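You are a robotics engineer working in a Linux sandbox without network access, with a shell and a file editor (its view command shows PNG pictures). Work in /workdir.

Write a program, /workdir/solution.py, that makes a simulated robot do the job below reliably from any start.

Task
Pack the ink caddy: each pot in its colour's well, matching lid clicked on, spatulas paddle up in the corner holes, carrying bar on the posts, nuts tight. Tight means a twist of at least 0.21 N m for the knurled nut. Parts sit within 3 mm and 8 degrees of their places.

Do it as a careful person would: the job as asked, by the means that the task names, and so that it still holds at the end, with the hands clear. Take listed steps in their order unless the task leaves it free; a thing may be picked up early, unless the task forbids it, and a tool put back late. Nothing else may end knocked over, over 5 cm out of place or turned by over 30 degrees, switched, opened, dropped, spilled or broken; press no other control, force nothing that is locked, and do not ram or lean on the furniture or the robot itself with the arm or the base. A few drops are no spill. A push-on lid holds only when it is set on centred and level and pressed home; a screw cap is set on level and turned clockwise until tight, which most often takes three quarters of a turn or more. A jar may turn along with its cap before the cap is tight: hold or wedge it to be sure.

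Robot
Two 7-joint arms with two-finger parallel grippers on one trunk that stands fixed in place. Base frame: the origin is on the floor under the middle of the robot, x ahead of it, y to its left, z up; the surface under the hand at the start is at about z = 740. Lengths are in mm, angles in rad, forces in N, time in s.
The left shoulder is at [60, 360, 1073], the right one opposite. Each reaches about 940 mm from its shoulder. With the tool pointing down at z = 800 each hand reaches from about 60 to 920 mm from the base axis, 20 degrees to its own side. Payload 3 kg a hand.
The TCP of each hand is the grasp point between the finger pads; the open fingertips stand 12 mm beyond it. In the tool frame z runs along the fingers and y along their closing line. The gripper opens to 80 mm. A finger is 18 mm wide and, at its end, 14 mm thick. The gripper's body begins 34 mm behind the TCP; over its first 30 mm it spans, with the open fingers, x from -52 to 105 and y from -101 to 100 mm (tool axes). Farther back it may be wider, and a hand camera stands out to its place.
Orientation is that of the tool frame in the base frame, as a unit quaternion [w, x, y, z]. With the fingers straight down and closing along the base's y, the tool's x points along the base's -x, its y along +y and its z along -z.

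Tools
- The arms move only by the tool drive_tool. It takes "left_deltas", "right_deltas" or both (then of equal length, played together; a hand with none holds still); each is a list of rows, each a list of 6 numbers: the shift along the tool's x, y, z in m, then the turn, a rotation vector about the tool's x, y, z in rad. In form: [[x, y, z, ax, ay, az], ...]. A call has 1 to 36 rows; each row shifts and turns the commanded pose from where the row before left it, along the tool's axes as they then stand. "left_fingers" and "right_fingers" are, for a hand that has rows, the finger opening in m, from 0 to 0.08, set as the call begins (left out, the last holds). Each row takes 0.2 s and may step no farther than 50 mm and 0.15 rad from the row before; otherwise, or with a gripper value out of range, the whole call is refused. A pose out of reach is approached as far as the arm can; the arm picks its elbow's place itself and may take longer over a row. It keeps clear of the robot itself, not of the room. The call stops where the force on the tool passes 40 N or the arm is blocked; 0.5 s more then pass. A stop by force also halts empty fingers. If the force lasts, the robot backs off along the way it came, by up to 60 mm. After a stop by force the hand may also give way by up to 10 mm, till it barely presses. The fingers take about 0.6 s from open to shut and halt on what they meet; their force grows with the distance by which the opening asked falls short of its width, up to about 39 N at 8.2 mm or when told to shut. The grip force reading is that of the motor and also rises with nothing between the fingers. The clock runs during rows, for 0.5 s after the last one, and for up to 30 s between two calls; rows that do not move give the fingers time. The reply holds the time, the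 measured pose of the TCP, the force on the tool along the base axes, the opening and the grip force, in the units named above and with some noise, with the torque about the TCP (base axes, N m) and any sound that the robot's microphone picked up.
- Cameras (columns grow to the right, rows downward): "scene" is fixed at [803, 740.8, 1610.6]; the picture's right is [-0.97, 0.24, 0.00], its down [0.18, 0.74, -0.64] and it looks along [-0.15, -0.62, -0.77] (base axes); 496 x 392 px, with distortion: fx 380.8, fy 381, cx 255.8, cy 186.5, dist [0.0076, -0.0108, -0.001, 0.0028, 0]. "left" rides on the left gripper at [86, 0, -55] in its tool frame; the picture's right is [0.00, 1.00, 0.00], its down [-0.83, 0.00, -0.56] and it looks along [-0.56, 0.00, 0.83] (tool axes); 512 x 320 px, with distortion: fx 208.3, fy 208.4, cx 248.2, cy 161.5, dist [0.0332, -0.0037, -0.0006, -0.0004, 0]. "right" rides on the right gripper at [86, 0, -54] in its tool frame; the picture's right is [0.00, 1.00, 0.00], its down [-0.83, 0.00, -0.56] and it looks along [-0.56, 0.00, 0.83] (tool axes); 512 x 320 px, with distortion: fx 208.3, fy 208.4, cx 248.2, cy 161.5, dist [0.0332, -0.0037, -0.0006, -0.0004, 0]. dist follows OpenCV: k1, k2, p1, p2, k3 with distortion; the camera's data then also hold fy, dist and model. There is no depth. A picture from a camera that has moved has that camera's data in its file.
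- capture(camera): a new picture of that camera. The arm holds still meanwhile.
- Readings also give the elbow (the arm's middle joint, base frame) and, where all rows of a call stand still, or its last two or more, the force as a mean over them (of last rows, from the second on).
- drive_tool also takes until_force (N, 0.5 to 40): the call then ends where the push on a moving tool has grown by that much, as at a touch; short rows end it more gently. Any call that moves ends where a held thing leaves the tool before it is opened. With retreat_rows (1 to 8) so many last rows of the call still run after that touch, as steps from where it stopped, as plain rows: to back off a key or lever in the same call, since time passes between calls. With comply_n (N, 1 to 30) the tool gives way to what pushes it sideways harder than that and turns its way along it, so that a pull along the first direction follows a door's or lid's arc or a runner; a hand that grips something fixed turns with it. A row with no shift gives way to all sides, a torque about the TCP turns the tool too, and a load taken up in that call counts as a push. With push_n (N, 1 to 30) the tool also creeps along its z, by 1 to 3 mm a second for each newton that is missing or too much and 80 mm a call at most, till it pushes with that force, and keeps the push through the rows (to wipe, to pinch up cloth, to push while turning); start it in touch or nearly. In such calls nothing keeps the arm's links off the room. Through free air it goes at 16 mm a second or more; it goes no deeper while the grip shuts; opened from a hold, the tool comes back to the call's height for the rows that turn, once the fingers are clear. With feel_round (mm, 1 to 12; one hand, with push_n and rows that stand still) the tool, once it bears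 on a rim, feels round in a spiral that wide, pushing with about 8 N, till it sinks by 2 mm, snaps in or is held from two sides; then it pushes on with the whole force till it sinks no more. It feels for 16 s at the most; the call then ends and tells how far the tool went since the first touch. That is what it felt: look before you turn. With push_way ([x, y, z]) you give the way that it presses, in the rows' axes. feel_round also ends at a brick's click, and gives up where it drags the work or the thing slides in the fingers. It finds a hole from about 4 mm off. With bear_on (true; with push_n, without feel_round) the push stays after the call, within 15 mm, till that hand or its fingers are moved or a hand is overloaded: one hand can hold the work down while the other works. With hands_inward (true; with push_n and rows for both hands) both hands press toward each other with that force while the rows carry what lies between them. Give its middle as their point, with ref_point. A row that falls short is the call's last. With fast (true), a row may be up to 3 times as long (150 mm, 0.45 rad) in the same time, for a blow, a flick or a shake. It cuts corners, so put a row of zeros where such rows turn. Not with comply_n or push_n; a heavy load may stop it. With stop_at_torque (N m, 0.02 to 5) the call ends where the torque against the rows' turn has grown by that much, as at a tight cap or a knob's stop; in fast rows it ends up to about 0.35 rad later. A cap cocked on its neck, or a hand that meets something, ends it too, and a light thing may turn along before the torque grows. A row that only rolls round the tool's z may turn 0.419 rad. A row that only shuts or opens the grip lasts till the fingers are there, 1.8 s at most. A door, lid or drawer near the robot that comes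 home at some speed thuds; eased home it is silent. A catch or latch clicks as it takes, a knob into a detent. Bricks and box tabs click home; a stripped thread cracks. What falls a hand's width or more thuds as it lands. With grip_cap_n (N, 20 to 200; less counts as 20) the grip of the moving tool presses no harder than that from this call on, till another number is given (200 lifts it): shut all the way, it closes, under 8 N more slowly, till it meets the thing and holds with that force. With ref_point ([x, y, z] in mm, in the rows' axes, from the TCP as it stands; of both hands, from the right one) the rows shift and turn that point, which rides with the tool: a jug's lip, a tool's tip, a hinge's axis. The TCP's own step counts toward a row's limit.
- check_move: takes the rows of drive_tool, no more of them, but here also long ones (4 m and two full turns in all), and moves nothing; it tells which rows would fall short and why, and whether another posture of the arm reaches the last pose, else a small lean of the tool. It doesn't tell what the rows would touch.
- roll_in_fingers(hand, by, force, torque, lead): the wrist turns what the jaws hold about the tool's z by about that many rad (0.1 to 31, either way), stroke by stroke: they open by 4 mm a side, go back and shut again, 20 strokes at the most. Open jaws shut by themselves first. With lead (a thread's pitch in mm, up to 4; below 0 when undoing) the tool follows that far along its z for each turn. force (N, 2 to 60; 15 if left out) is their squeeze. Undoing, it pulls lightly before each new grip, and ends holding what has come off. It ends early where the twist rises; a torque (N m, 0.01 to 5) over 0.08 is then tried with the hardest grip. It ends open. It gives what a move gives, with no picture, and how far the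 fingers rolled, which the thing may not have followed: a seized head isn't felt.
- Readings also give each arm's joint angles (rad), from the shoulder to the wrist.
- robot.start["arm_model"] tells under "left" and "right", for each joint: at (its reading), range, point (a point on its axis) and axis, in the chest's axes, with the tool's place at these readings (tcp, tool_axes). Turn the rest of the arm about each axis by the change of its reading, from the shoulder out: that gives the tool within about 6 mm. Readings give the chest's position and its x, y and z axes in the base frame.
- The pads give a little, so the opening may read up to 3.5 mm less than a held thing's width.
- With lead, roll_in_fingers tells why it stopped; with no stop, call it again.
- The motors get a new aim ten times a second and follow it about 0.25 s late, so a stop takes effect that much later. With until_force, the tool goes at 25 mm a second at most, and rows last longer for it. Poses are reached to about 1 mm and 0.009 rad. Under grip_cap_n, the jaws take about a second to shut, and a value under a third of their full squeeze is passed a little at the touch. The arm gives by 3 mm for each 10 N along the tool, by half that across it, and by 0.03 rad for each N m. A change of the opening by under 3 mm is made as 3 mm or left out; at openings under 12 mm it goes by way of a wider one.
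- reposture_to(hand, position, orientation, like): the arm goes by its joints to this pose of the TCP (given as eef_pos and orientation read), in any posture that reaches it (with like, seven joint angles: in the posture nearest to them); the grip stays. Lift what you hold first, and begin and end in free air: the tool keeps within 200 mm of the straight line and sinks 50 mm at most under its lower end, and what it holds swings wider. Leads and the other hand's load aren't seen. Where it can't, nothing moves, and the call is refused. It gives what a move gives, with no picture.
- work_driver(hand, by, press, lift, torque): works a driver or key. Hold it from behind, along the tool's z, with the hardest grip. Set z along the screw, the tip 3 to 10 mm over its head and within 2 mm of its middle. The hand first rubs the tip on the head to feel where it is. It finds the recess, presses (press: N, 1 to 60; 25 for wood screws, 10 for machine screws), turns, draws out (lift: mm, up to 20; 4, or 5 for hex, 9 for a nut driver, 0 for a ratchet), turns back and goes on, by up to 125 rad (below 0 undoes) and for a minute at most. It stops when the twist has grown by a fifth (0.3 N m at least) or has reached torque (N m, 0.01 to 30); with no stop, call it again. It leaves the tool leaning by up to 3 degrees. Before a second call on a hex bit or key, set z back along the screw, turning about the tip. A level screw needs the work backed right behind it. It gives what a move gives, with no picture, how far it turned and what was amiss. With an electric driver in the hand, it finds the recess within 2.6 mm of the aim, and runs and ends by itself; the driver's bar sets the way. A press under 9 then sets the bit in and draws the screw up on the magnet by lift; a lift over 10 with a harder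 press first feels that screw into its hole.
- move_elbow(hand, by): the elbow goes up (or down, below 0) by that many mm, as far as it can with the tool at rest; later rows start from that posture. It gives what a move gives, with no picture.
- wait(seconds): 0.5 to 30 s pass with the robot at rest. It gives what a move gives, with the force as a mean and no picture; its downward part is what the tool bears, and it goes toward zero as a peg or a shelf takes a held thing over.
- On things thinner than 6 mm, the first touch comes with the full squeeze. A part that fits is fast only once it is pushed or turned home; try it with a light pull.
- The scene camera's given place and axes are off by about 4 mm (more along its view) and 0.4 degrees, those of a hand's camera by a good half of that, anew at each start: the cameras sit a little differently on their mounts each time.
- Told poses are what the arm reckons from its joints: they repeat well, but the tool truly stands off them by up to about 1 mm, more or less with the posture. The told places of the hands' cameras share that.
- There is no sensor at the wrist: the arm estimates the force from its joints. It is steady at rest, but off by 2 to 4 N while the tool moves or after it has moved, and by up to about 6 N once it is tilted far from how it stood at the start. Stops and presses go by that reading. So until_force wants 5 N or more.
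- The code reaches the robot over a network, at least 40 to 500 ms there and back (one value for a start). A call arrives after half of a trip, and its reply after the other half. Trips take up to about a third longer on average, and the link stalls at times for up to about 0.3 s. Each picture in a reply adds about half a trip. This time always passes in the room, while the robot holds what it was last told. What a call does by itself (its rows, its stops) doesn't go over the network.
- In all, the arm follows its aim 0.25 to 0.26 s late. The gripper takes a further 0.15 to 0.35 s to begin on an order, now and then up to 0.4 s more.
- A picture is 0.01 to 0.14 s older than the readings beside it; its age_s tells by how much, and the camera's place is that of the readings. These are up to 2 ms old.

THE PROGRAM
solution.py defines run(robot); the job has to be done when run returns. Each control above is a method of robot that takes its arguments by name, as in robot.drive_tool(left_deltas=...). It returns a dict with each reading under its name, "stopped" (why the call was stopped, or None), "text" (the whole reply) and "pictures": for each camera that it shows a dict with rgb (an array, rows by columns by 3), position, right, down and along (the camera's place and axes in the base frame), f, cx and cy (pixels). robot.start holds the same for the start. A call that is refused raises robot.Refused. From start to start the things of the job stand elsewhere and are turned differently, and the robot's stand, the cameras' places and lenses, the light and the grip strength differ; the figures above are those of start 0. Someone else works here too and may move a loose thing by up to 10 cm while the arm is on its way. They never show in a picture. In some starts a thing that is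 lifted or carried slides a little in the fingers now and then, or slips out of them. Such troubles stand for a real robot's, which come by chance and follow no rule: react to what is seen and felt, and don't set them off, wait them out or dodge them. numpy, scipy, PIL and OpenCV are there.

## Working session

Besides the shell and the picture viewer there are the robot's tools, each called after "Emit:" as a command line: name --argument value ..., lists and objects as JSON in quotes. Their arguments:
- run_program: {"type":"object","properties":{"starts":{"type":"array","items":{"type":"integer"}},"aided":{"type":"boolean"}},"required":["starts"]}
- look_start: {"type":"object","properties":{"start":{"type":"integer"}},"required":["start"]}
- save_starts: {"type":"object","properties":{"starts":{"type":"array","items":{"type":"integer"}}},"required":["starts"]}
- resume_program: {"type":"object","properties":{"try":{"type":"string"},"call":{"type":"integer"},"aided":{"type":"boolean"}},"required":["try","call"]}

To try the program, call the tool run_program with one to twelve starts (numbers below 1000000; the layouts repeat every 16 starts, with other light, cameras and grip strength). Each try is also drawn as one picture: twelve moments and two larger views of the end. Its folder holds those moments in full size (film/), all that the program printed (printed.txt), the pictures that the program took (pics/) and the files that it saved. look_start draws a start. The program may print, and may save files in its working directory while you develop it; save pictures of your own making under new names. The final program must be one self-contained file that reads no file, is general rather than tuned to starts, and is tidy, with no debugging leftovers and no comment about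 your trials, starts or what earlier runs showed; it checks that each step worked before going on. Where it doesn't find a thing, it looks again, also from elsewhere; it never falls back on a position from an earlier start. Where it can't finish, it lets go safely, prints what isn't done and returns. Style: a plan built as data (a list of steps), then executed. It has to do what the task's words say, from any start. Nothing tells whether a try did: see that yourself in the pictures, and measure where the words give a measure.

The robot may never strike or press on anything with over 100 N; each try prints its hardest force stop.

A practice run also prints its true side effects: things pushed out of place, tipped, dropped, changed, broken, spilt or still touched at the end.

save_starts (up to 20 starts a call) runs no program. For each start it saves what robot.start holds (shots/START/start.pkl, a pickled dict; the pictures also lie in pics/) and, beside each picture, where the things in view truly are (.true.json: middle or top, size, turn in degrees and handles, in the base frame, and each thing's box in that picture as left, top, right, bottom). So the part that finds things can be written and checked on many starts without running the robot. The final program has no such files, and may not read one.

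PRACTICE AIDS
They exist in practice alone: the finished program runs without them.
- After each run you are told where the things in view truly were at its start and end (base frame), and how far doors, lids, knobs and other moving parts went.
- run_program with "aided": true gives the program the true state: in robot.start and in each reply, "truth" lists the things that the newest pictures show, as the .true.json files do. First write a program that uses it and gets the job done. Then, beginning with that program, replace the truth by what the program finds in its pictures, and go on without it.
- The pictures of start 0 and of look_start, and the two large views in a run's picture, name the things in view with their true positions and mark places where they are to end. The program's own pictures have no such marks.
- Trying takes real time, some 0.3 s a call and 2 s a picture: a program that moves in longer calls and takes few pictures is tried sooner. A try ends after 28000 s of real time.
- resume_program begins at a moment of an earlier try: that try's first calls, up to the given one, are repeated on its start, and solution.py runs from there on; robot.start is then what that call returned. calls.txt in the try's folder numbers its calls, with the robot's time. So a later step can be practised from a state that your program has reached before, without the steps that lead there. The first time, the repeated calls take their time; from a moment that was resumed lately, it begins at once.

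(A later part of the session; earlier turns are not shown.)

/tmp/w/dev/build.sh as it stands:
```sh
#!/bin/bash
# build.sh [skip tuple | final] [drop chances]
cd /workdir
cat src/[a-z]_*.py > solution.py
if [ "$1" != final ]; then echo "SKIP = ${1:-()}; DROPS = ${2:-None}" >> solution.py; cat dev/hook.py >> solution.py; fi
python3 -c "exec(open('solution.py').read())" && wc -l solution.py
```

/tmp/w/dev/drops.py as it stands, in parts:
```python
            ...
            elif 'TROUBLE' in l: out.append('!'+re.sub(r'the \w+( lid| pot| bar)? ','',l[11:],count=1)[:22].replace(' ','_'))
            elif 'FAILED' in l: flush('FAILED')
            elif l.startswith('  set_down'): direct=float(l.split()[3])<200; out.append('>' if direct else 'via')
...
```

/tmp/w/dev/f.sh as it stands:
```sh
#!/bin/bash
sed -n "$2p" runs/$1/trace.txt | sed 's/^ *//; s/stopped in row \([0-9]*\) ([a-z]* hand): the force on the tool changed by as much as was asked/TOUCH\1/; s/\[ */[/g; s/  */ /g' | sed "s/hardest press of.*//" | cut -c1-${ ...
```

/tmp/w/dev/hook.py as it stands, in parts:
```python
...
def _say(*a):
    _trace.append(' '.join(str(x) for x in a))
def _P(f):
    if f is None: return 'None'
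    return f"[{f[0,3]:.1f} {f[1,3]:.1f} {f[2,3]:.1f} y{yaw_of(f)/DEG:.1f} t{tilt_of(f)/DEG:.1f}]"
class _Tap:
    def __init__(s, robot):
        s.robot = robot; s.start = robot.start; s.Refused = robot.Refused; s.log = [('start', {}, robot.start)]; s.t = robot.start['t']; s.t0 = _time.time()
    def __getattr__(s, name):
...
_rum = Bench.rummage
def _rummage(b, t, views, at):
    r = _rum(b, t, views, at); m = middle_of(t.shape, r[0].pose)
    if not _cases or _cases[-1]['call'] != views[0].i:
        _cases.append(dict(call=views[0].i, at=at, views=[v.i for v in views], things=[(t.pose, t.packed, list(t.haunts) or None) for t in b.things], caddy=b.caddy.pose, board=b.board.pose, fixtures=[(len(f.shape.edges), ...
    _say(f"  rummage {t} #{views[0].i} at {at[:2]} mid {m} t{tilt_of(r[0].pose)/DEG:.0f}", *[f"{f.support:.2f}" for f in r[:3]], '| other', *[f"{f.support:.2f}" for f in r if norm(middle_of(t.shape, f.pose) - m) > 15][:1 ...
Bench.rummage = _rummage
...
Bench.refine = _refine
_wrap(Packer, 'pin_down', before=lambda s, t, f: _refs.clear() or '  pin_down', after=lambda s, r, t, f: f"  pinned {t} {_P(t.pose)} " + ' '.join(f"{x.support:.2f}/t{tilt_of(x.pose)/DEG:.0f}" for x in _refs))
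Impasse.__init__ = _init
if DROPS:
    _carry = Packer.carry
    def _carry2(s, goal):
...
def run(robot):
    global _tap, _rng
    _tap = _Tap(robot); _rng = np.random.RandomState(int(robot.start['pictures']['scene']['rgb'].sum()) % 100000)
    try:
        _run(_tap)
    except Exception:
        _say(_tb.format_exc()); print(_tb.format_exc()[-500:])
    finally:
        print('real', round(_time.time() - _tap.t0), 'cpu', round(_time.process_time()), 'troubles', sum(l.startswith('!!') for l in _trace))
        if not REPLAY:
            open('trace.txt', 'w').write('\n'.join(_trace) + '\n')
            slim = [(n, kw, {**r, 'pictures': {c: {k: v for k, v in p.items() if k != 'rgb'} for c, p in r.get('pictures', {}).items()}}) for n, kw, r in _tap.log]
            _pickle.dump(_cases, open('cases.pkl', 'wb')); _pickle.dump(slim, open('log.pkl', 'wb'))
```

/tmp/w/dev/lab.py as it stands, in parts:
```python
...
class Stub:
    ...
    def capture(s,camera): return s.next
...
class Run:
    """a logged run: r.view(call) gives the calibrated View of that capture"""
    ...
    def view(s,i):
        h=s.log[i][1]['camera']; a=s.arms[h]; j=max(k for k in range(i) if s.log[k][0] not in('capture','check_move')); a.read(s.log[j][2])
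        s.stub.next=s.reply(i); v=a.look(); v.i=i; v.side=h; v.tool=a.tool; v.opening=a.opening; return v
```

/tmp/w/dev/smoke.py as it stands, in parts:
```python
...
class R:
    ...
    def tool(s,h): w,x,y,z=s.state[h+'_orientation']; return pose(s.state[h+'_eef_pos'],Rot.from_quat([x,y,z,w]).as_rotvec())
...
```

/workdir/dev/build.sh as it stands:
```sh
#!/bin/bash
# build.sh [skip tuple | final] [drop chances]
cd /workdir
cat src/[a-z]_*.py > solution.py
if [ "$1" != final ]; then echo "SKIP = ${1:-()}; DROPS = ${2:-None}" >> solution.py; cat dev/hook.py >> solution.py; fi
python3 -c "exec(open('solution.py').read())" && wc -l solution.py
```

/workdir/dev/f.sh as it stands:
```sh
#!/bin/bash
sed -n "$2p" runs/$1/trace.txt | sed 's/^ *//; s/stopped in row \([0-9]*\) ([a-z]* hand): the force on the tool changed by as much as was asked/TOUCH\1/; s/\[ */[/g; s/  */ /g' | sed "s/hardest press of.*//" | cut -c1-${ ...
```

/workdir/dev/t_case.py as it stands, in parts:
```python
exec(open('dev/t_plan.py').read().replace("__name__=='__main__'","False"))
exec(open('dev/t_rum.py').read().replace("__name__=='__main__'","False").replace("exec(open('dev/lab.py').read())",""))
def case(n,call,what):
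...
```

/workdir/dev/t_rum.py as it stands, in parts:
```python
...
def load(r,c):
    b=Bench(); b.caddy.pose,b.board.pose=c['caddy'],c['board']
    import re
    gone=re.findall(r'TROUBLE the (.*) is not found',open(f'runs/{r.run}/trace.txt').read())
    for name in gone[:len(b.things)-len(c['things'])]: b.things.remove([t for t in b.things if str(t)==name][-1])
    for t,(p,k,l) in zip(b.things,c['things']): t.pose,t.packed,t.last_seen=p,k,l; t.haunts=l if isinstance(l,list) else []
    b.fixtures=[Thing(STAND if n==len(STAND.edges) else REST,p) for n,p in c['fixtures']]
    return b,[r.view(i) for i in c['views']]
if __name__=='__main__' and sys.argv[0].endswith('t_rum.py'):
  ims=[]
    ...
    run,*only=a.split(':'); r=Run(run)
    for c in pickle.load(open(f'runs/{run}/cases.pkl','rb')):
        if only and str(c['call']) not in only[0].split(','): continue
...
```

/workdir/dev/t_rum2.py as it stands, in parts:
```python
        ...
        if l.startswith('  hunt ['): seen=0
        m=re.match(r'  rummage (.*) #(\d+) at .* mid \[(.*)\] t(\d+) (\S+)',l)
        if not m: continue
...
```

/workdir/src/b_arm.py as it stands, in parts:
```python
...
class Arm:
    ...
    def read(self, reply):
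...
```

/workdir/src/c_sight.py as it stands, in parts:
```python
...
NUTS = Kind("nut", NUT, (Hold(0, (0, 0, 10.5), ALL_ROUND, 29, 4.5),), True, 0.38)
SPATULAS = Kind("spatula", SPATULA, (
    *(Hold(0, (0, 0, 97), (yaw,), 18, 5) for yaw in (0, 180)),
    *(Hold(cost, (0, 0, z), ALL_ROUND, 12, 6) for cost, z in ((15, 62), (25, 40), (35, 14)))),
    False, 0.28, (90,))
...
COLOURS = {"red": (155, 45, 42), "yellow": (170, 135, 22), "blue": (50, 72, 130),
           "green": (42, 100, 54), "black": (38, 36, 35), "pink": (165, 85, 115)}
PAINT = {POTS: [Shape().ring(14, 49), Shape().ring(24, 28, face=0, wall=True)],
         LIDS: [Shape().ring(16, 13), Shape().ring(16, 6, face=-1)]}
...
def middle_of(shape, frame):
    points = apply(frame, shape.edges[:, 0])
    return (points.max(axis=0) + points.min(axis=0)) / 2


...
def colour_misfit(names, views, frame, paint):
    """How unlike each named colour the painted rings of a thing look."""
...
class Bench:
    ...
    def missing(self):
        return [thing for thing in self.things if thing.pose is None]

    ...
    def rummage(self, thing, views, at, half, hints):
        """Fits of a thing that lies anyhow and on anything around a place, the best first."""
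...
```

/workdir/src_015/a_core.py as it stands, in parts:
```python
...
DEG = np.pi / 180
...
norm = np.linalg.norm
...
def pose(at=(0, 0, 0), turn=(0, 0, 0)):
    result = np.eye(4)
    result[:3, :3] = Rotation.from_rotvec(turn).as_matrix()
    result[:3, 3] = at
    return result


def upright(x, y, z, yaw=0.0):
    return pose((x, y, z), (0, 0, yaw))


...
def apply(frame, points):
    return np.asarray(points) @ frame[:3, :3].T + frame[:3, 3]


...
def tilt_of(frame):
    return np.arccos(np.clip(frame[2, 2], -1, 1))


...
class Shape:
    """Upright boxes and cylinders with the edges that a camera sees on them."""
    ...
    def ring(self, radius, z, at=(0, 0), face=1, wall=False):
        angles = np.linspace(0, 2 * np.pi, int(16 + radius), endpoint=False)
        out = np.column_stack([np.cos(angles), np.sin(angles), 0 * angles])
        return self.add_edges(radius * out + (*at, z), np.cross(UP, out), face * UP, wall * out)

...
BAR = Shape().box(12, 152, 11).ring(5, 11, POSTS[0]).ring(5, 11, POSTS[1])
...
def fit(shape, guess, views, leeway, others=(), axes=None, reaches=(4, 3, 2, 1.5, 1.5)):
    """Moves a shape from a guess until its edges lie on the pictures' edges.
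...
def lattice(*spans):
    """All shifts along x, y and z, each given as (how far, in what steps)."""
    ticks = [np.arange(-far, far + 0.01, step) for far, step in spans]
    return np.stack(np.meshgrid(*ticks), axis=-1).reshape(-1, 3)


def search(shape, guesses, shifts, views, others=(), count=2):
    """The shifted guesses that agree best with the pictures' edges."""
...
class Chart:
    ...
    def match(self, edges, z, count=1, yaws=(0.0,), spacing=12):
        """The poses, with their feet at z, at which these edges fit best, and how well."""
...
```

```bash
cd /workdir; python3 - <<'E'
s=open('dev/hook.py').read()
s=s.replace("        s.robot = robot; s.start = robot.start; s.Refused","""        if robot.start['t'] > 1:
            robot.start = {**robot.start, 'chest position': [0, 0, 1073.], 'arm_model': {'left': {'point': [[60, 360, 0.]]}, 'right': {'point': [[60, -360, 0.]]}}, 'pictures': robot.capture(camera='scene')['pictures'], 'left_joint angles': [0.089, -0.23, 0.087, 2.257, 0.023, 1.115, 0.164], 'right_joint angles': [0.126, 0.19, 0.086, 1.841, -0.017, 1.11, 0.216]}
        s.robot = robot; s.start = robot.start; s.Refused""")
s=s.replace("int(robot.start['pictures']['scene']['rgb'].sum())","int(_tap.start['pictures']['scene']['rgb'].sum())")
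s=s.replace("def _rummage(b, t, views, at):\n    r = _rum(b, t, views, at);","def _rummage(b, t, views, at, half, hints):\n    r = _rum(b, t, views, at, half, hints);")
s=s.replace("""f"  pinned {t} {_P(t.pose)} " + ' '.join(f"{x.support:.2f}/t{tilt_of(x.pose)/DEG:.0f}" for x in _refs))""","""f"  pinned {t} {_P(r.pose)} {r.support:.2f}")""")
s=s.replace("""    _say(f"  rummage {t}""","""    _say(f"  {'rummage' if half > 50 else 'closer'} {t}""")
s=s.replace("Impasse.__init__ = _init\n","Impasse.__init__ = _init\n_wrap(Packer, 'drag', before=lambda s, t: f'  drag? {t} {_P(t.pose)}', after=lambda s, r, t: f'!! DRAGGED {r}')\n")
open('dev/hook.py','w').write(s)
s=open('dev/drops.py').read()
s=s.replace("            elif 'FAILED' in l","            elif 'DRAGGED' in l: out.append('drag'+l[11])\n            elif 'FAILED' in l")
open('dev/drops.py','w').write(s)
E
dev/build.sh "(1,2,3,4,5)"
```

```text
1892 solution.py
```

Emit:
resume_program --try "016_start148" --call 44

```text
start 148: the program ran to its end; ended at 289 s after 66 calls; force stops 0; side effects: none; picture: runs/017_start148/film.png
truly, at the start (base frame, mm): red ink pot middle [811.0, 335.0, 777.0], turned -90.0 degrees; yellow ink pot middle [631.0, 335.0, 777.0], turned -90.0 degrees; blue ink pot middle [721.0, 420.0, 777.0], turned -90.0 degrees; green ink pot middle [837.0, 408.0, 777.0], turned 120.0 degrees; black ink pot middle [727.0, 344.0, 777.0], turned 92.0 degrees; pink ink pot middle [581.0, 417.0, 777.0], turned 47.0 degrees; pot spatula middle [666.0, 505.0, 810.0], turned -90.0 degrees; pot spatula middle [741.0, 505.0, 810.0], turned -90.0 degrees; pot spatula middle [666.0, -290.0, 810.0], turned -90.0 degrees; pot spatula middle [741.0, -290.0, 810.0], turned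 -90.0 degrees; carrying bar middle [883.0, 110.0, 765.0], turned -90.0 degrees; red lid middle [631.0, -203.0, 758.0], turned -90.0 degrees; yellow lid middle [867.0, -218.0, 758.0], turned 50.0 degrees; blue lid middle [631.0, -115.0, 758.0], turned -90.0 degrees; green lid middle [721.0, -115.0, 758.0], turned -90.0 degrees; black lid middle [721.0, -203.0, 758.0], turned -90.0 degrees
truly, at the end (base frame, mm): 
Not done: red pot, yellow pot, blue pot, green pot, black pot, pink pot, red lid, yellow lid, blue lid, green lid, black lid, pink lid, carrying bar, nut, nut, spatula, spatula, spatula, spatula
real 202 cpu 55 troubles 2
```

```bash
cd /workdir; n=$(grep -n "^== lay" runs/017_start148/trace.txt | head -1 | cut -d: -f1); dev/f.sh 017_start148 "$n,\$" 200 | grep -v "capture\|caddy True"; grep -n "spot carrying" runs/017_start148/trace.txt
```

```text
== lay_aside carrying bar [634.8 112.5 751.8 y-0.2 t0.0]
hunt []
hunted []
== seat carrying bar [634.8 112.5 751.8 y-0.2 t0.0]
hunt []
hunted []
drag? carrying bar [634.8 112.5 751.8 y-0.2 t0.0]
#31 t199 l n7 [633.2 -11.4 913.5 y44.7 t0.4] F[0.1, 0.4, -0.2] o0.0 fingers=0 
#32 t204 l n13 [634.2 -10.4 794.4 y45.2 t0.2] F[0.8, 0.4, 0.4] o0.0 force=12 
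#33 t207 l n12 [634.8 -10.5 775.0 y45.2 t0.2] F[0.1, -0.1, -1.1] o0.0 force=7 TOUCH11
#34 t209 l n7 [635.7 12.1 774.8 y45.0 t0.5] F[1.6, -4.1, 9.6] o0.0 n=10 
#35 t212 l n7 [635.3 13.9 905.7 y45.0 t0.1] F[2.0, -0.2, -0.6] o0.0 
!! LOST carrying bar [634.9 137.5 751.8 y-0.2 t0.0]
!! DRAGGED True
hunt ['carrying bar']
#36 t214 l n7 [634.3 138.7 991.8 y33.6 t5.9] F[-0.1, -0.6, -0.8] o79.8 fingers=0.08 
#38 t218 l n14 [634.5 138.4 991.9 y-66.3 t6.1] F[2.2, 0.4, -0.8] o79.8 fingers=0.08 
#40 t222 l n14 [634.6 138.2 991.6 y-166.0 t6.1] F[1.2, -1.0, -0.4] o79.8 fingers=0.08 
measure yellow pot [630.2 334.5 752.6 y0.0 t0.0] d[-1. -0.2 -0. ] s0.66 n303
measure nut [581.1 42.5 752.1 y0.0 t0.0] d[0.7 -2.2 0. ] s0.74 n210
measure nut [600.7 185.2 754.1 y0.0 t0.0] d[0.1 -0. -0.2] s0.69 n199
rummage carrying bar #37 at [634.9 137.5] mid [644.3 157.3 757.2] t0 0.75 0.56 0.53 | other 0.53
pin_down
#42 t239 l n23 [499.4 339.4 1120.2 y-0.1 t0.2] F[1.2, -0.9, -1.1] o79.8 
#43 t244 l n0 [500.5 339.7 1119.9 y0.3 t0.1] F[1.1, 0.3, 0.3] o79.8 
#44 t247 l n11 [642.2 157.7 912.7 y70.5 t6.0] F[1.0, -0.3, -0.4] o79.8 fingers=0.08 
#46 t251 l n13 [643.8 157.9 912.2 y-19.4 t5.8] F[3.3, -1.0, -0.3] o79.8 fingers=0.08 
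#48 t255 l n14 [644.2 157.8 911.9 y-114.0 t6.4] F[1.2, -1.1, -1.5] o79.8 fingers=0.08 
closer carrying bar #45 at [644.3 157.3] mid [644.4 157.6 757.1] t0 0.70 0.70 0.53 | other 0.51
pinned carrying bar [644.4 157.6 751.6 y-179.1 t0.2] 0.70
hunted []
#50 t263 l n5 [642.3 282.2 911.4 y-89.1 t0.2] F[1.1, -0.7, 0.2] o44.8 fingers=0.045 
#51 t267 l n10 [642.1 281.5 830.4 y-89.2 t0.2] F[1.3, 0.0, 0.5] o44.8 force=12 
measure carrying bar [644.5 157.0 751.6 y-179.2 t0.3] d[0. -0.5 0. ] s0.65 n126
measure yellow pot [631.0 335.9 752.5 y0.0 t0.0] d[0.7 1.4 -0.1] s0.45 n95
measure black pot [726.6 344.1 752.4 y0.0 t0.0] d[0.4 0.4 0.1] s0.69 n123
pick carrying bar left cost 19.4 (-124, 0, 5.5) (90, 0, 0) [642.6 281.0 766.3 y-89.2 t0.3]
#53 t268 l n1 [642.7 281.3 816.3 y-89.2 t0.6] F[0.0, 0.2, -0.1] o32.8 fingers=0.033 
#54 t272 l n15 [643.9 281.2 766.7 y-89.2 t0.2] F[1.1, -1.1, 1.0] o32.8 force=7 
#55 t274 l n1 [643.9 281.2 766.6 y-89.2 t0.2] F[1.1, -1.3, 1.0] o23.5 n=60 fingers=0 
set_down [455.7 156.4 740.0 y-0.1 t0.0]
#56 t275 l n4 [642.5 281.2 832.6 y-89.2 t0.2] F[-0.1, 0.6, -1.8] o23.5 
#57 t278 l n8 [457.6 279.8 781.7 y-90.2 t0.1] F[1.1, -0.4, 0.2] o23.5 
#58 t280 l n3 [455.9 280.2 767.7 y-90.2 t0.1] F[0.8, -0.6, -0.3] o23.5 force=12 
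grip carrying bar d[-0.3 0.3 -0.2] r[-0. 0. 0.2] foot[-124.1 -0.1 15.3] s 0.71 0.70 0.67 0.66 48
#60 t281 l n1 [455.6 282.0 767.3 y-89.5 t0.4] F[1.1, 0.7, 0.0] o23.5 
#61 t283 l n8 [455.3 281.7 754.3 y-89.7 t0.4] F[0.6, -0.6, -0.6] o23.5 force=7 TOUCH7
inserted d[0.2 0.5 -0.8]
#62 t284 l n1 [455.2 281.7 754.3 y-89.7 t0.4] F[0.4, -0.8, -0.2] o33.6 fingers=0.033 
#63 t286 l n7 [455.6 281.6 818.7 y-89.5 t0.5] F[1.1, -1.3, -0.2] o33.6 
measure carrying bar [455.8 157.3 740.1 y-179.8 t0.1] d[0.1 0.9 0.1] s0.87 n126
confirmed
#65 t289 l n8 [455.0 279.6 992.2 y-89.7 t0.4] F[-0.1, -0.2, -0.7] o33.6 
43:  spot carrying bar [634.8 112.5 751.8 y-0.2 t0.0] s0.59 n467
44:  spot carrying bar [634.8 148.3 752.0 y-0.1 t0.2] s0.49 n525
```

```bash
cd /workdir; cat dev/pics.py; ls runs/017_start148/pics | head -50 | tr '\n' ' '; cat runs/017_start148/calls.txt | sed -n 70,84p
```

```text
import sys,glob,cv2,os,pickle,numpy as np
"""pics.py scale cols run:idx ... -> view/a.png (idx: python expr of call numbers)"""
sc,cols=float(sys.argv[1]),int(sys.argv[2]); ims=[]
for a in sys.argv[3:]:
    run,idx=a.split(':',1); idx=eval(idx); idx=[idx] if isinstance(idx,int) else idx
    log=pickle.load(open(f'runs/{run}/log.pkl','rb')); fs=sorted((int(os.path.basename(f).split('_')[0]),f) for f in glob.glob(f'runs/{run}/pics/*.png'))
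    files=dict(zip([i for i,l in enumerate(log) if l[0]=='capture'],[f for k,f in fs if k]))
    for i in idx:
        if i in files:
            im=cv2.resize(cv2.imread(files[i]),(int(512*sc),int(320*sc)),interpolation=cv2.INTER_CUBIC if sc>1 else cv2.INTER_AREA)
            cv2.putText(im,f"{run[9:]}#{i}",(4,14),0,0.5,(0,255,255),1); ims.append(im)
while len(ims)%cols: ims.append(np.zeros_like(ims[0]))
cv2.imwrite('view/a.png',np.vstack([np.hstack(ims[i:i+cols]) for i in range(0,len(ims),cols)])); print(len(ims))
058_left.json 058_left.png 059_scene.json 059_scene.png 063_right.json 063_right.png 065_right.json 065_right.png 068_right.json 068_right.png 070_right.json 070_right.png 073_right.json 073_right.png 075_right.json 075_right.png 077_right.json 077_right.png 081_left.json 081_left.png 083_left.json 083_left.png 086_left.json 086_left.png 088_left.json 088_left.png 090_left.json 090_left.png 093_left.json 093_left.png 095_left.json 095_left.png 104_left.json 104_left.png 106_left.json 106_left.png 108_left.json 108_left.png 113_left.json 113_left.png 115_left.json 115_left.png 118_left.json 118_left.png 121_left.json 121_left.png 129_left.json 129_left.png 135_left.json 135_left.png 70 159.0 s drive_tool
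71 159.2 s capture
72 162.9 s drive_tool
73 163.1 s capture
74 165.5 s drive_tool
75 165.7 s capture
76 198.6 s drive_tool
77 204.1 s drive_tool
78 207.0 s drive_tool
79 209.1 s drive_tool
80 211.9 s drive_tool
81 214.0 s drive_tool
82 214.2 s capture
83 217.8 s drive_tool
84 218.0 s capture
```

View /workdir/runs/017_start148/film.png

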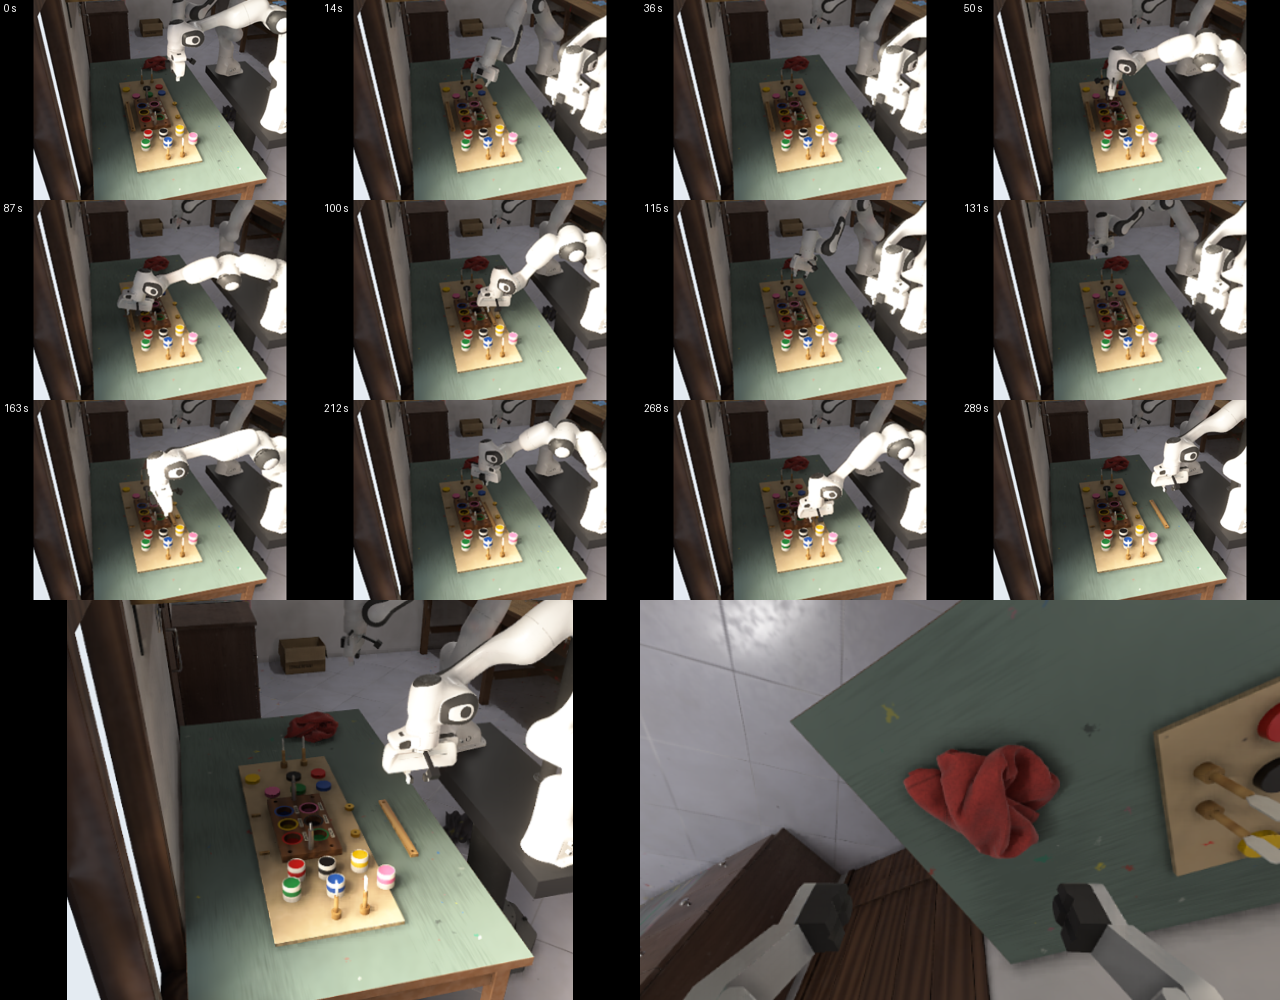

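Emit:
resume_program --try "016_start146" --call 54

```text
start 146: the program ran to its end; ended at 372 s after 89 calls; force stops 0; side effects: none; picture: runs/018_start146/film.png
truly, at the start (base frame, mm): red ink pot middle [811.0, 285.0, 777.0], turned -90.0 degrees; yellow ink pot middle [603.0, 226.0, 777.0], turned 162.0 degrees; blue ink pot middle [699.0, 360.0, 777.0], turned -91.0 degrees; green ink pot middle [811.0, 370.0, 777.0], turned -90.0 degrees; black ink pot middle [721.0, 285.0, 777.0], turned -90.0 degrees; pink ink pot middle [594.0, 293.0, 777.0], turned -92.0 degrees; pot spatula middle [666.0, 455.0, 810.0], turned -90.0 degrees; pot spatula middle [741.0, 455.0, 810.0], turned -90.0 degrees; pot spatula middle [666.0, -340.0, 810.0], turned -90.0 degrees; pot spatula middle [741.0, -340.0, 810.0], turned -90.0 degrees; carrying bar middle [883.0, 60.0, 765.0], turned -90.0 degrees; red lid middle [631.0, -253.0, 758.0], turned -90.0 degrees; yellow lid middle [861.0, -259.0, 758.0], turned 4.0 degrees; blue lid middle [649.0, -171.0, 758.0], turned 100.0 degrees; green lid middle [721.0, -165.0, 758.0], turned -90.0 degrees; black lid middle [721.0, -253.0, 758.0], turned -90.0 degrees
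truly, at the end (base frame, mm): red ink pot middle [811.0, 285.0, 777.0], turned -90.0 degrees; yellow ink pot middle [603.0, 226.0, 777.0], turned 162.0 degrees; blue ink pot middle [699.0, 360.0, 777.0], turned -91.0 degrees; green ink pot middle [811.0, 370.0, 777.0], turned -90.0 degrees; black ink pot middle [721.0, 285.0, 777.0], turned -90.0 degrees; pink ink pot middle [594.0, 293.0, 777.0], turned -92.0 degrees; pot spatula middle [666.0, 455.0, 810.0], turned -90.0 degrees; pot spatula middle [741.0, 455.0, 810.0], turned -90.0 degrees; pot spatula middle [666.0, -340.0, 810.0], turned -90.0 degrees; pot spatula middle [741.0, -340.0, 810.0], turned -90.0 degrees; carrying bar middle [477.0, 79.0, 745.0], turned -90.0 degrees; red lid middle [631.0, -253.0, 758.0], turned -90.0 degrees; yellow lid middle [861.0, -259.0, 758.0], turned 4.0 degrees; blue lid middle [649.0, -171.0, 758.0], turned 100.0 degrees; green lid middle [721.0, -165.0, 758.0], turned -90.0 degrees; black lid middle [721.0, -253.0, 758.0], turned -90.0 degrees
Not done: red pot, yellow pot, blue pot, green pot, black pot, pink pot, red lid, yellow lid, blue lid, green lid, black lid, pink lid, carrying bar, nut, nut, spatula, spatula, spatula, spatula
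real 319 cpu 95 troubles 4
```

```bash
cd /workdir; r=018_start146; n=$(grep -n "^== lay" runs/$r/trace.txt | head -1 | cut -d: -f1); dev/f.sh $r "$n,\$" 160 | grep -v "capture\|caddy True\|measure [a-z]* [lp]"; grep -n "spot carrying" runs/$r/trace.txt;  python3 - <<'E'
import cv2,numpy as np
ims=[cv2.imread(f'/workdir/runs/017_start148/pics/{n}_left.png') for n in ('083','095','106')]
cv2.imwrite('/workdir/view/a.png',np.hstack(ims))
E
```

```text
== lay_aside carrying bar [862.6 59.5 756.9 y179.8 t21.6]
hunt []
hunted []
== seat carrying bar [862.6 59.5 756.9 y179.8 t21.6]
hunt []
hunted []
drag? carrying bar [862.6 59.5 756.9 y179.8 t21.6]
#43 t256 l n36 [865.6 198.1 911.8 y164.8 t15.1] F[-2.7, -0.2, -1.2] o0.0 fingers=0 
#44 t260 l n12 [866.7 199.9 804.7 y165.0 t15.0] F[-0.6, -0.1, 0.6] o0.0 force=12 
#45 t264 l n12 [867.0 199.9 781.9 y165.0 t15.1] F[-0.9, 0.5, 1.1] o0.0 force=7 TOUCH12
#46 t266 l n7 [889.2 211.7 780.4 y164.9 t15.1] F[-7.8, -1.0, 10.9] o0.0 n=10 
#47 t268 l n7 [888.7 211.2 905.9 y165.0 t15.1] F[-0.9, 0.1, -0.4] o0.0 
!! LOST carrying bar [884.3 72.0 756.9 y179.8 t21.6]
!! DRAGGED True
hunt ['carrying bar']
#48 t270 l n9 [738.9 123.1 991.4 y-163.3 t39.6] F[-0.6, -0.1, -1.7] o80.0 fingers=0.08 
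#50 t274 l n14 [739.3 122.9 991.7 y-63.1 t30.5] F[-1.9, -0.2, 1.0] o80.0 fingers=0.08 
#52 t277 l n14 [739.3 121.4 992.1 y34.6 t31.5] F[-1.4, 1.2, -0.3] o80.0 fingers=0.08 
rummage carrying bar #49 at [882.3 72. ] mid [871.2 71.7 765.3] t0 0.62 0.49 0.48 | other 0.43
pin_down
#54 t290 l n6 [738.1 119.9 935.2 y68.3 t40.3] F[-1.4, 0.8, 0.8] o80.0 fingers=0.08 
#56 t293 l n13 [737.8 118.3 934.9 y-19.8 t33.7] F[-0.5, -0.6, 0.1] o80.0 fingers=0.08 
#58 t297 l n14 [738.1 118.7 934.5 y-112.2 t40.5] F[-1.5, -1.7, 0.9] o80.0 fingers=0.08 
closer carrying bar #55 at [871.2 71.7] mid [872.2 72.9 764.4] t1 0.67 0.66 0.57 | other 0.47
pinned carrying bar [872.2 72.9 758.9 y176.1 t0.9] 0.67
hunted []
#60 t305 l n6 [870.5 214.1 912.3 y-95.2 t17.0] F[-1.1, -1.5, 0.5] o45.0 fingers=0.045 
#61 t308 l n9 [871.6 213.9 838.4 y-94.7 t17.0] F[-2.0, -0.3, 0.3] o45.0 force=12 
measure carrying bar [870.3 70.4 759.0 y176.3 t0.8] d[-1.9 -2.5 0. ] s0.72 n131
pick carrying bar left cost 39.0 (-140, 0, 5.5) (90, -8, 14) [876.5 210.3 774.2 y-94.7 t16.9]
#63 t310 l n1 [869.2 211.3 823.0 y-94.7 t17.1] F[-1.7, -0.8, 0.0] o33.0 fingers=0.033 
#64 t313 l n15 [875.9 211.1 774.3 y-94.6 t16.5] F[-1.2, 0.2, -0.1] o33.0 force=7 
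#65 t315 l n1 [875.9 211.4 774.1 y-94.6 t16.5] F[-1.2, 0.4, 0.1] o24.8 n=60 fingers=0 
set_down [411.0 76.4 740.0 y-0.0 t0.0]
#66 t316 l n4 [875.9 211.3 852.8 y-94.6 t16.5] F[0.3, -0.7, -2.1] o23.7 
#67 t320 l n19 [433.2 218.6 785.1 y-90.2 t7.8] F[-1.0, 0.3, -1.3] o0.0 stopped in row 19 (left hand): the held thing left the tool; the commanded pose is now th
!! TROUBLE the left arm was stopped: stopped in row 19 (left hand): the held thing left the tool; the commanded pose is now the measured one
recover
#68 t321 l n1 [433.2 218.3 785.2 y-90.2 t7.8] F[-1.1, 0.4, -1.5] o0.0 
!! LOST carrying bar [431.8 77.3 768.9 y179.8 t13.1]
#69 t323 l n1 [433.2 218.3 785.2 y-90.2 t7.8] F[-1.2, 0.4, -1.6] o29.0 fingers=0.029 
#70 t325 l n7 [432.0 218.7 912.6 y-90.2 t7.8] F[-0.4, 0.2, -1.0] o29.0 
#71 t326 l n5 [431.6 218.3 972.2 y-90.2 t7.9] F[-0.8, 0.3, -1.2] o29.0 
#72 t330 l n13 [499.7 340.6 1120.1 y0.2 t0.3] F[-2.1, -0.1, 0.2] o29.0 
#73 t334 l n0 [499.7 340.5 1120.3 y0.0 t0.1] F[1.1, 0.3, -1.1] o29.0 
#74 t337 l n9 [720.0 72.9 974.7 y-23.6 t3.1] F[-1.4, 0.1, -0.4] o80.0 fingers=0.08 
== lay_aside carrying bar None
hunt ['carrying bar']
#76 t339 l n7 [433.4 77.8 989.3 y17.8 t5.6] F[-2.0, 1.0, 0.4] o80.0 fingers=0.08 
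#78 t343 l n14 [433.5 77.9 992.0 y-82.4 t6.0] F[-1.0, -0.4, -0.5] o80.0 fingers=0.08 
#80 t347 l n14 [432.5 77.1 992.2 y177.8 t5.8] F[-0.2, 0.2, 0.8] o80.0 fingers=0.08 
measure nut [535.1 136.1 740.0 y0.0 t0.0] d[-0.4 -0.4 0. ] s0.76 n209
measure nut [545.9 28.2 740.0 y0.0 t0.0] d[-0.7 -0.4 -0. ] s0.73 n199
rummage carrying bar #77 at [433. 77.3] mid [477.4 78.2 745.1] t0 0.76 0.55 0.36 | other 0.55
pin_down
#82 t359 l n8 [477.4 78.1 912.5 y-128.6 t6.0] F[-1.6, 1.6, -1.0] o80.0 fingers=0.08 
#84 t363 l n14 [477.7 78.5 912.9 y-34.0 t6.1] F[0.3, -0.1, -0.5] o80.0 fingers=0.08 
#86 t366 l n13 [477.7 78.7 911.8 y55.9 t5.7] F[-2.1, 0.1, 0.3] o80.0 fingers=0.08 
closer carrying bar #83 at [477.4 78.2] mid [477.5 77.9 744.9] t0 0.71 0.70 0.54 | other 0.52
pinned carrying bar [477.6 77.9 739.4 y-180.0 t0.3] 0.71
hunted []
#88 t372 l n5 [477.7 79.1 992.4 y55.7 t5.6] F[-0.8, -0.6, -1.2] o80.0 
43:  spot carrying bar [858.8 61.0 752.1 y0.1 t0.0] s0.43 n345
44:  spot carrying bar [856.9 62.8 760.1 y-0.1 t0.1] s0.43 n341
```

View /workdir/view/a.png

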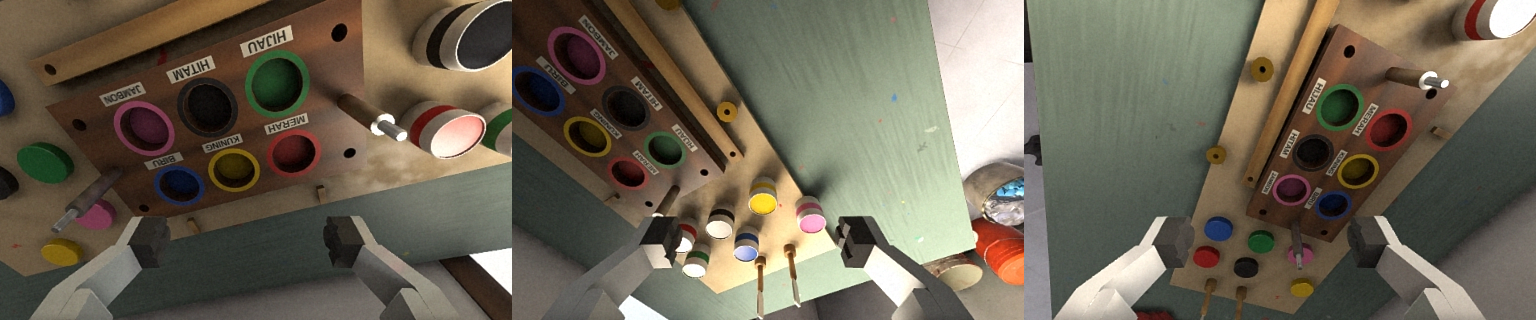

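```bash
cd /workdir; cat > /tmp/t3.py <<'E'
exec(open('dev/lab.py').read())
import re
for run in sorted(x for x in os.listdir('runs') if x[:3] in('015',)):
    L=open(f'runs/{run}/trace.txt').read().split('\n')
    i=next(i for i,l in enumerate(L) if l.startswith('  pick carrying')); roll=int(re.search(r'\) \((.*?)\)',L[i])[1].split(',')[2])
    if not roll: continue
    j=next(j for j in range(i,len(L)) if L[j].startswith('  grip')); call=int(re.search(r'#(\d+)',L[j-1])[1]); r=Run(run); v=r.view(call)
    foot=np.array(re.search(r'foot\[(.*?)\]',L[j])[1].split(),float); at=apply(v.tool,foot); out=[]
    for t in range(-24,25,4):
        g=upright(*at)@pose((0,0,5.5))@pose(turn=(0,t*DEG,0))@pose((0,0,-5.5)); g=search(BAR,[g],lattice((3,1),(0,1),(3,1)),[v])[0]; f=fit(BAR,g,[v],(1,1,1,.01,.1,.01)); out.append((f.support,np.arcsin(f.pose[0,2])/DEG))
    print(run,L[i][7:60],'tool',np.arcsin(-v.tool[0,2])/DEG,'bar',np.round(max(out),2),re.findall(r' o(\S+)',' '.join(L[i:j]))[2:5],flush=True)
E
python3 /tmp/t3.py
```

```text
015_start132 carrying bar left cost 26.5 (-62, 0, 5.5) (270, 0, 17 tool -3.403997383541031 bar [ 0.69 14.99] ['24.7', '24.7', '24.7']
015_start137 carrying bar left cost 11.2 (-62, 0, 5.5) (270, 0, 14 tool 0.5678452201600825 bar [ 0.75 15.18] ['24.5', '24.5', '24.3']
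015_start138 carrying bar left cost 13.8 (-62, 0, 5.5) (270, 0, 14 tool -0.3241613128880471 bar [ 0.71 15.97] ['24.6', '24.6', '24.6']
015_start139 carrying bar left cost 6.6 (-62, 0, 5.5) (270, 0, 9)  tool -2.349821670110786 bar [0.67 8.32] ['24.0', '24.0', '24.0']
015_start141 carrying bar left cost 8.2 (-62, 0, 5.5) (270, 0, 9)  tool -1.8635267303039822 bar [0.72 9.54] ['23.4', '23.4', '23.4']
```

```bash
cd /workdir; cat > dev/t_pin.py <<'E'
"""t_pin.py RUN...: the closer search on the stored pin-down views, against what the trace recorded"""
exec(open('dev/t_rum.py').read().replace("__name__=='__main__'","False"))
import re
for run in sys.argv[1:]:
    r=Run(run); L=open(f'runs/{run}/trace.txt').read().split('\n'); cases={c['call']:c for c in pickle.load(open(f'runs/{run}/cases.pkl','rb'))}; out=[]
    for i,l in enumerate(L):
        m=re.match(r'  rummage (.*) #(\d+) at .* mid \[(.*)\] t(\d+) (\S+)',l)
        if not m or L[i+1]!='  pin_down': continue
        name,call,mid=m[1],int(m[2]),np.array(m[3].split(),float); j=next(j for j in range(i,len(L)) if L[j].startswith('  pinned'))
        views=[r.view(int(x)) for x in re.findall(r'#(\d+) capture',' '.join(L[i:j]))]; old=max(re.findall(r'(-?\d\.\d\d)/t(\d+)',L[j]) or [('0','0')])
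        b,_=load(r,cases[call]); t=[t for t in b.missing() if str(t)==name][0]; t0=time.time()
        f=b.rummage(t,views,mid,16,[])[0]; d=norm(middle_of(t.shape,f.pose)-mid); tilt=tilt_of(f.pose)/DEG
        if 'None' in L[j] or abs(f.support-float(old[0]))>.05 or abs(tilt-int(old[1]))>8: print(run[9:],call,name,'None'*('None' in L[j]),f"old {old} new {f.support:.2f} t{tilt:.0f} d{d:.0f} {time.time()-t0:.0f}s",flush=True)
        else: out.append(1)
    print(run,len(out),'same')
E
export OMP_NUM_THREADS=1; python3 dev/t_pin.py 016_start{144,146,149,153} > /tmp/p1.txt & python3 dev/t_pin.py 016_start{152,145,154,143} > /tmp/p2.txt; wait; cat /tmp/p1.txt /tmp/p2.txt
```

```text
144 595 spatula None old ('0.44', '89') new 0.44 t89 d3 5s
144 607 spatula None old ('0.41', '92') new 0.33 t89 d6 5s
144 619 spatula None old ('0.44', '90') new 0.44 t93 d7 6s
144 631 spatula None old ('0.41', '93') new 0.44 t89 d4 5s
144 661 spatula None old ('0.30', '85') new 0.32 t89 d20 4s
144 686 spatula None old ('0.37', '95') new 0.35 t85 d12 4s
016_start144 8 same
016_start146 9 same
149 502 spatula  old ('0.62', '89') new 0.40 t84 d8 4s
016_start149 8 same
016_start153 13 same
152 1054 nut None old ('0.32', '87') new 0.36 t85 d14 2s
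152 1066 nut None old ('0.38', '27') new 0.70 t60 d5 2s
152 1081 nut None old ('0.29', '172') new 0.79 t2 d2 2s
152 1099 nut None old ('0.32', '76') new 0.34 t86 d4 2s
152 1117 nut None old ('0.39', '21') new 0.40 t10 d2 1s
152 1129 nut None old ('0.26', '63') new 0.27 t70 d7 2s
016_start152 13 same
016_start145 11 same
154 572 spatula  old ('0.67', '90') new 0.55 t91 d4 4s
016_start154 10 same
016_start143 14 same
```

```bash
cd /workdir; cat > /tmp/t4.py <<'E'
exec(open('dev/t_rum.py').read().replace("__name__=='__main__'","False"))
import re
PAINT[SPATULAS]=[Shape().ring(6,z,face=0,wall=True) for z in (15,35,55)]; PAINT[NUTS]=[Shape().ring(14.8,10.5,face=0,wall=True),Shape().ring(10,16),Shape().ring(6.5,0,face=-1)]
COLOURS['wood']=(170,125,65); COLOURS['brass']=(150,115,35)
for run in sys.argv[1:]:
    r=Run(run); L=open(f'runs/{run}/trace.txt').read().split('\n'); cases={c['call']:c for c in pickle.load(open(f'runs/{run}/cases.pkl','rb'))}; out=[]
    for i,l in enumerate(L):
        m=re.match(r'  rummage (spatula|nut) #(\d+) at .* mid \[(.*)\] t(\d+) (\S+)',l)
        if not m or L[i+1]!='  pin_down': continue
        name,call,mid=m[1],int(m[2]),np.array(m[3].split(),float); j=next(j for j in range(i,len(L)) if L[j].startswith('  pinned'))
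        views=[r.view(int(x)) for x in re.findall(r'#(\d+) capture',' '.join(L[i:j]))]
        b,_=load(r,cases[call]); t=[t for t in b.missing() if str(t)==name][0]
        f=b.rummage(t,views,mid,16,[])[0]; out.append(f"{name[0]}{call}:{f.support:.2f}/"+'/'.join(f"{x:.2f}" for x in colour_misfit(['wood','brass'],views,f.pose,PAINT[t.kind])))
    print(run[9:],*out,flush=True)
E
export OMP_NUM_THREADS=1; python3 /tmp/t4.py 016_start{144,146,149,153,147} > /tmp/p1.txt & python3 /tmp/t4.py 016_start{152,145,154,143,150} > /tmp/p2.txt; wait; cat /tmp/p1.txt /tmp/p2.txt
```

```text
144 s446:0.59/0.06/0.17 s595:0.43/0.06/0.16 s607:0.34/0.09/0.20 s619:0.44/0.28/0.37 s631:0.43/0.10/0.21 s661:0.32/1.27/1.28 s686:0.35/0.91/0.90 s749:0.56/0.07/0.18 n837:0.68/0.08/0.04Traceback (most recent call last):
  File "/tmp/t4.py", line 12, in <module>
    b,_=load(r,cases[call]); t=[t for t in b.missing() if str(t)==name][0]
                               ~~~~~~~~~~~~~~~~~~~~~~~~~~~~~~~~~~~~~~~~^^^
IndexError: list index out of range
Traceback (most recent call last):
  File "/tmp/t4.py", line 12, in <module>
    b,_=load(r,cases[call]); t=[t for t in b.missing() if str(t)==name][0]
                               ~~~~~~~~~~~~~~~~~~~~~~~~~~~~~~~~~~~~~~~~^^^
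IndexError: list index out of range
```

```bash
cd /workdir; sed -i 's/t=\[t for t in b.missing() if str(t)==name\]\[0\]/t=Thing(*[(k.shape,None,k) for k in (SPATULAS,NUTS) if k.name==name][0])/; s/b,_=load(r,cases\[call\]); /\n        try: b,_=load(r,cases[call])\n        except Exception: continue\n        /' /tmp/t4.py; export OMP_NUM_THREADS=1; python3 /tmp/t4.py 016_start{146,149,153,147} > /tmp/p1.txt & python3 /tmp/t4.py 016_start{152,145,154,143,150} > /tmp/p2.txt; wait; cat /tmp/p1.txt /tmp/p2.txt
```

```text
146 s475:0.70/0.06/0.18 s517:0.62/0.06/0.17 s563:0.61/0.09/0.19 n705:0.55/0.04/0.09
149 s384:0.66/0.10/0.21 s445:0.57/0.08/0.19 s502:0.40/0.09/0.17 s577:0.49/0.09/0.14 n636:0.71/0.10/0.06
153 s446:0.65/0.09/0.21 s587:0.65/0.07/0.19 s626:0.63/0.03/0.15 s649:0.56/0.05/0.17 n736:0.70/0.07/0.05 n799:0.59/0.04/0.09
147 n853:0.74/0.10/0.02
152 s580:0.59/0.08/0.15 s695:0.61/0.07/0.15 s800:0.64/0.07/0.12 s995:0.63/0.16/0.16 n1054:0.36/0.26/0.21 n1066:0.70/0.16/0.05 n1081:0.26/0.20/0.09 n1099:0.34/0.19/0.20 n1117:0.40/0.12/0.10 n1129:0.27/0.15/0.22
145 s478:0.71/0.08/0.16 s547:0.71/0.07/0.18 n637:0.78/0.08/0.05 s637:0.71/0.09/0.20
154 s427:0.72/0.10/0.21 s451:0.71/0.11/0.22 s478:0.77/0.10/0.22 s572:0.55/0.08/0.18 s716:0.64/0.07/0.19
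143 s501:0.73/0.09/0.20 s581:0.62/0.08/0.19 s768:0.71/0.08/0.18 s812:0.63/0.05/0.15 n926:0.63/0.04/0.08 n1034:0.79/0.08/0.15
150 s434:0.65/0.05/0.17 n520:0.66/0.09/0.04 n575:0.66/0.07/0.06
```

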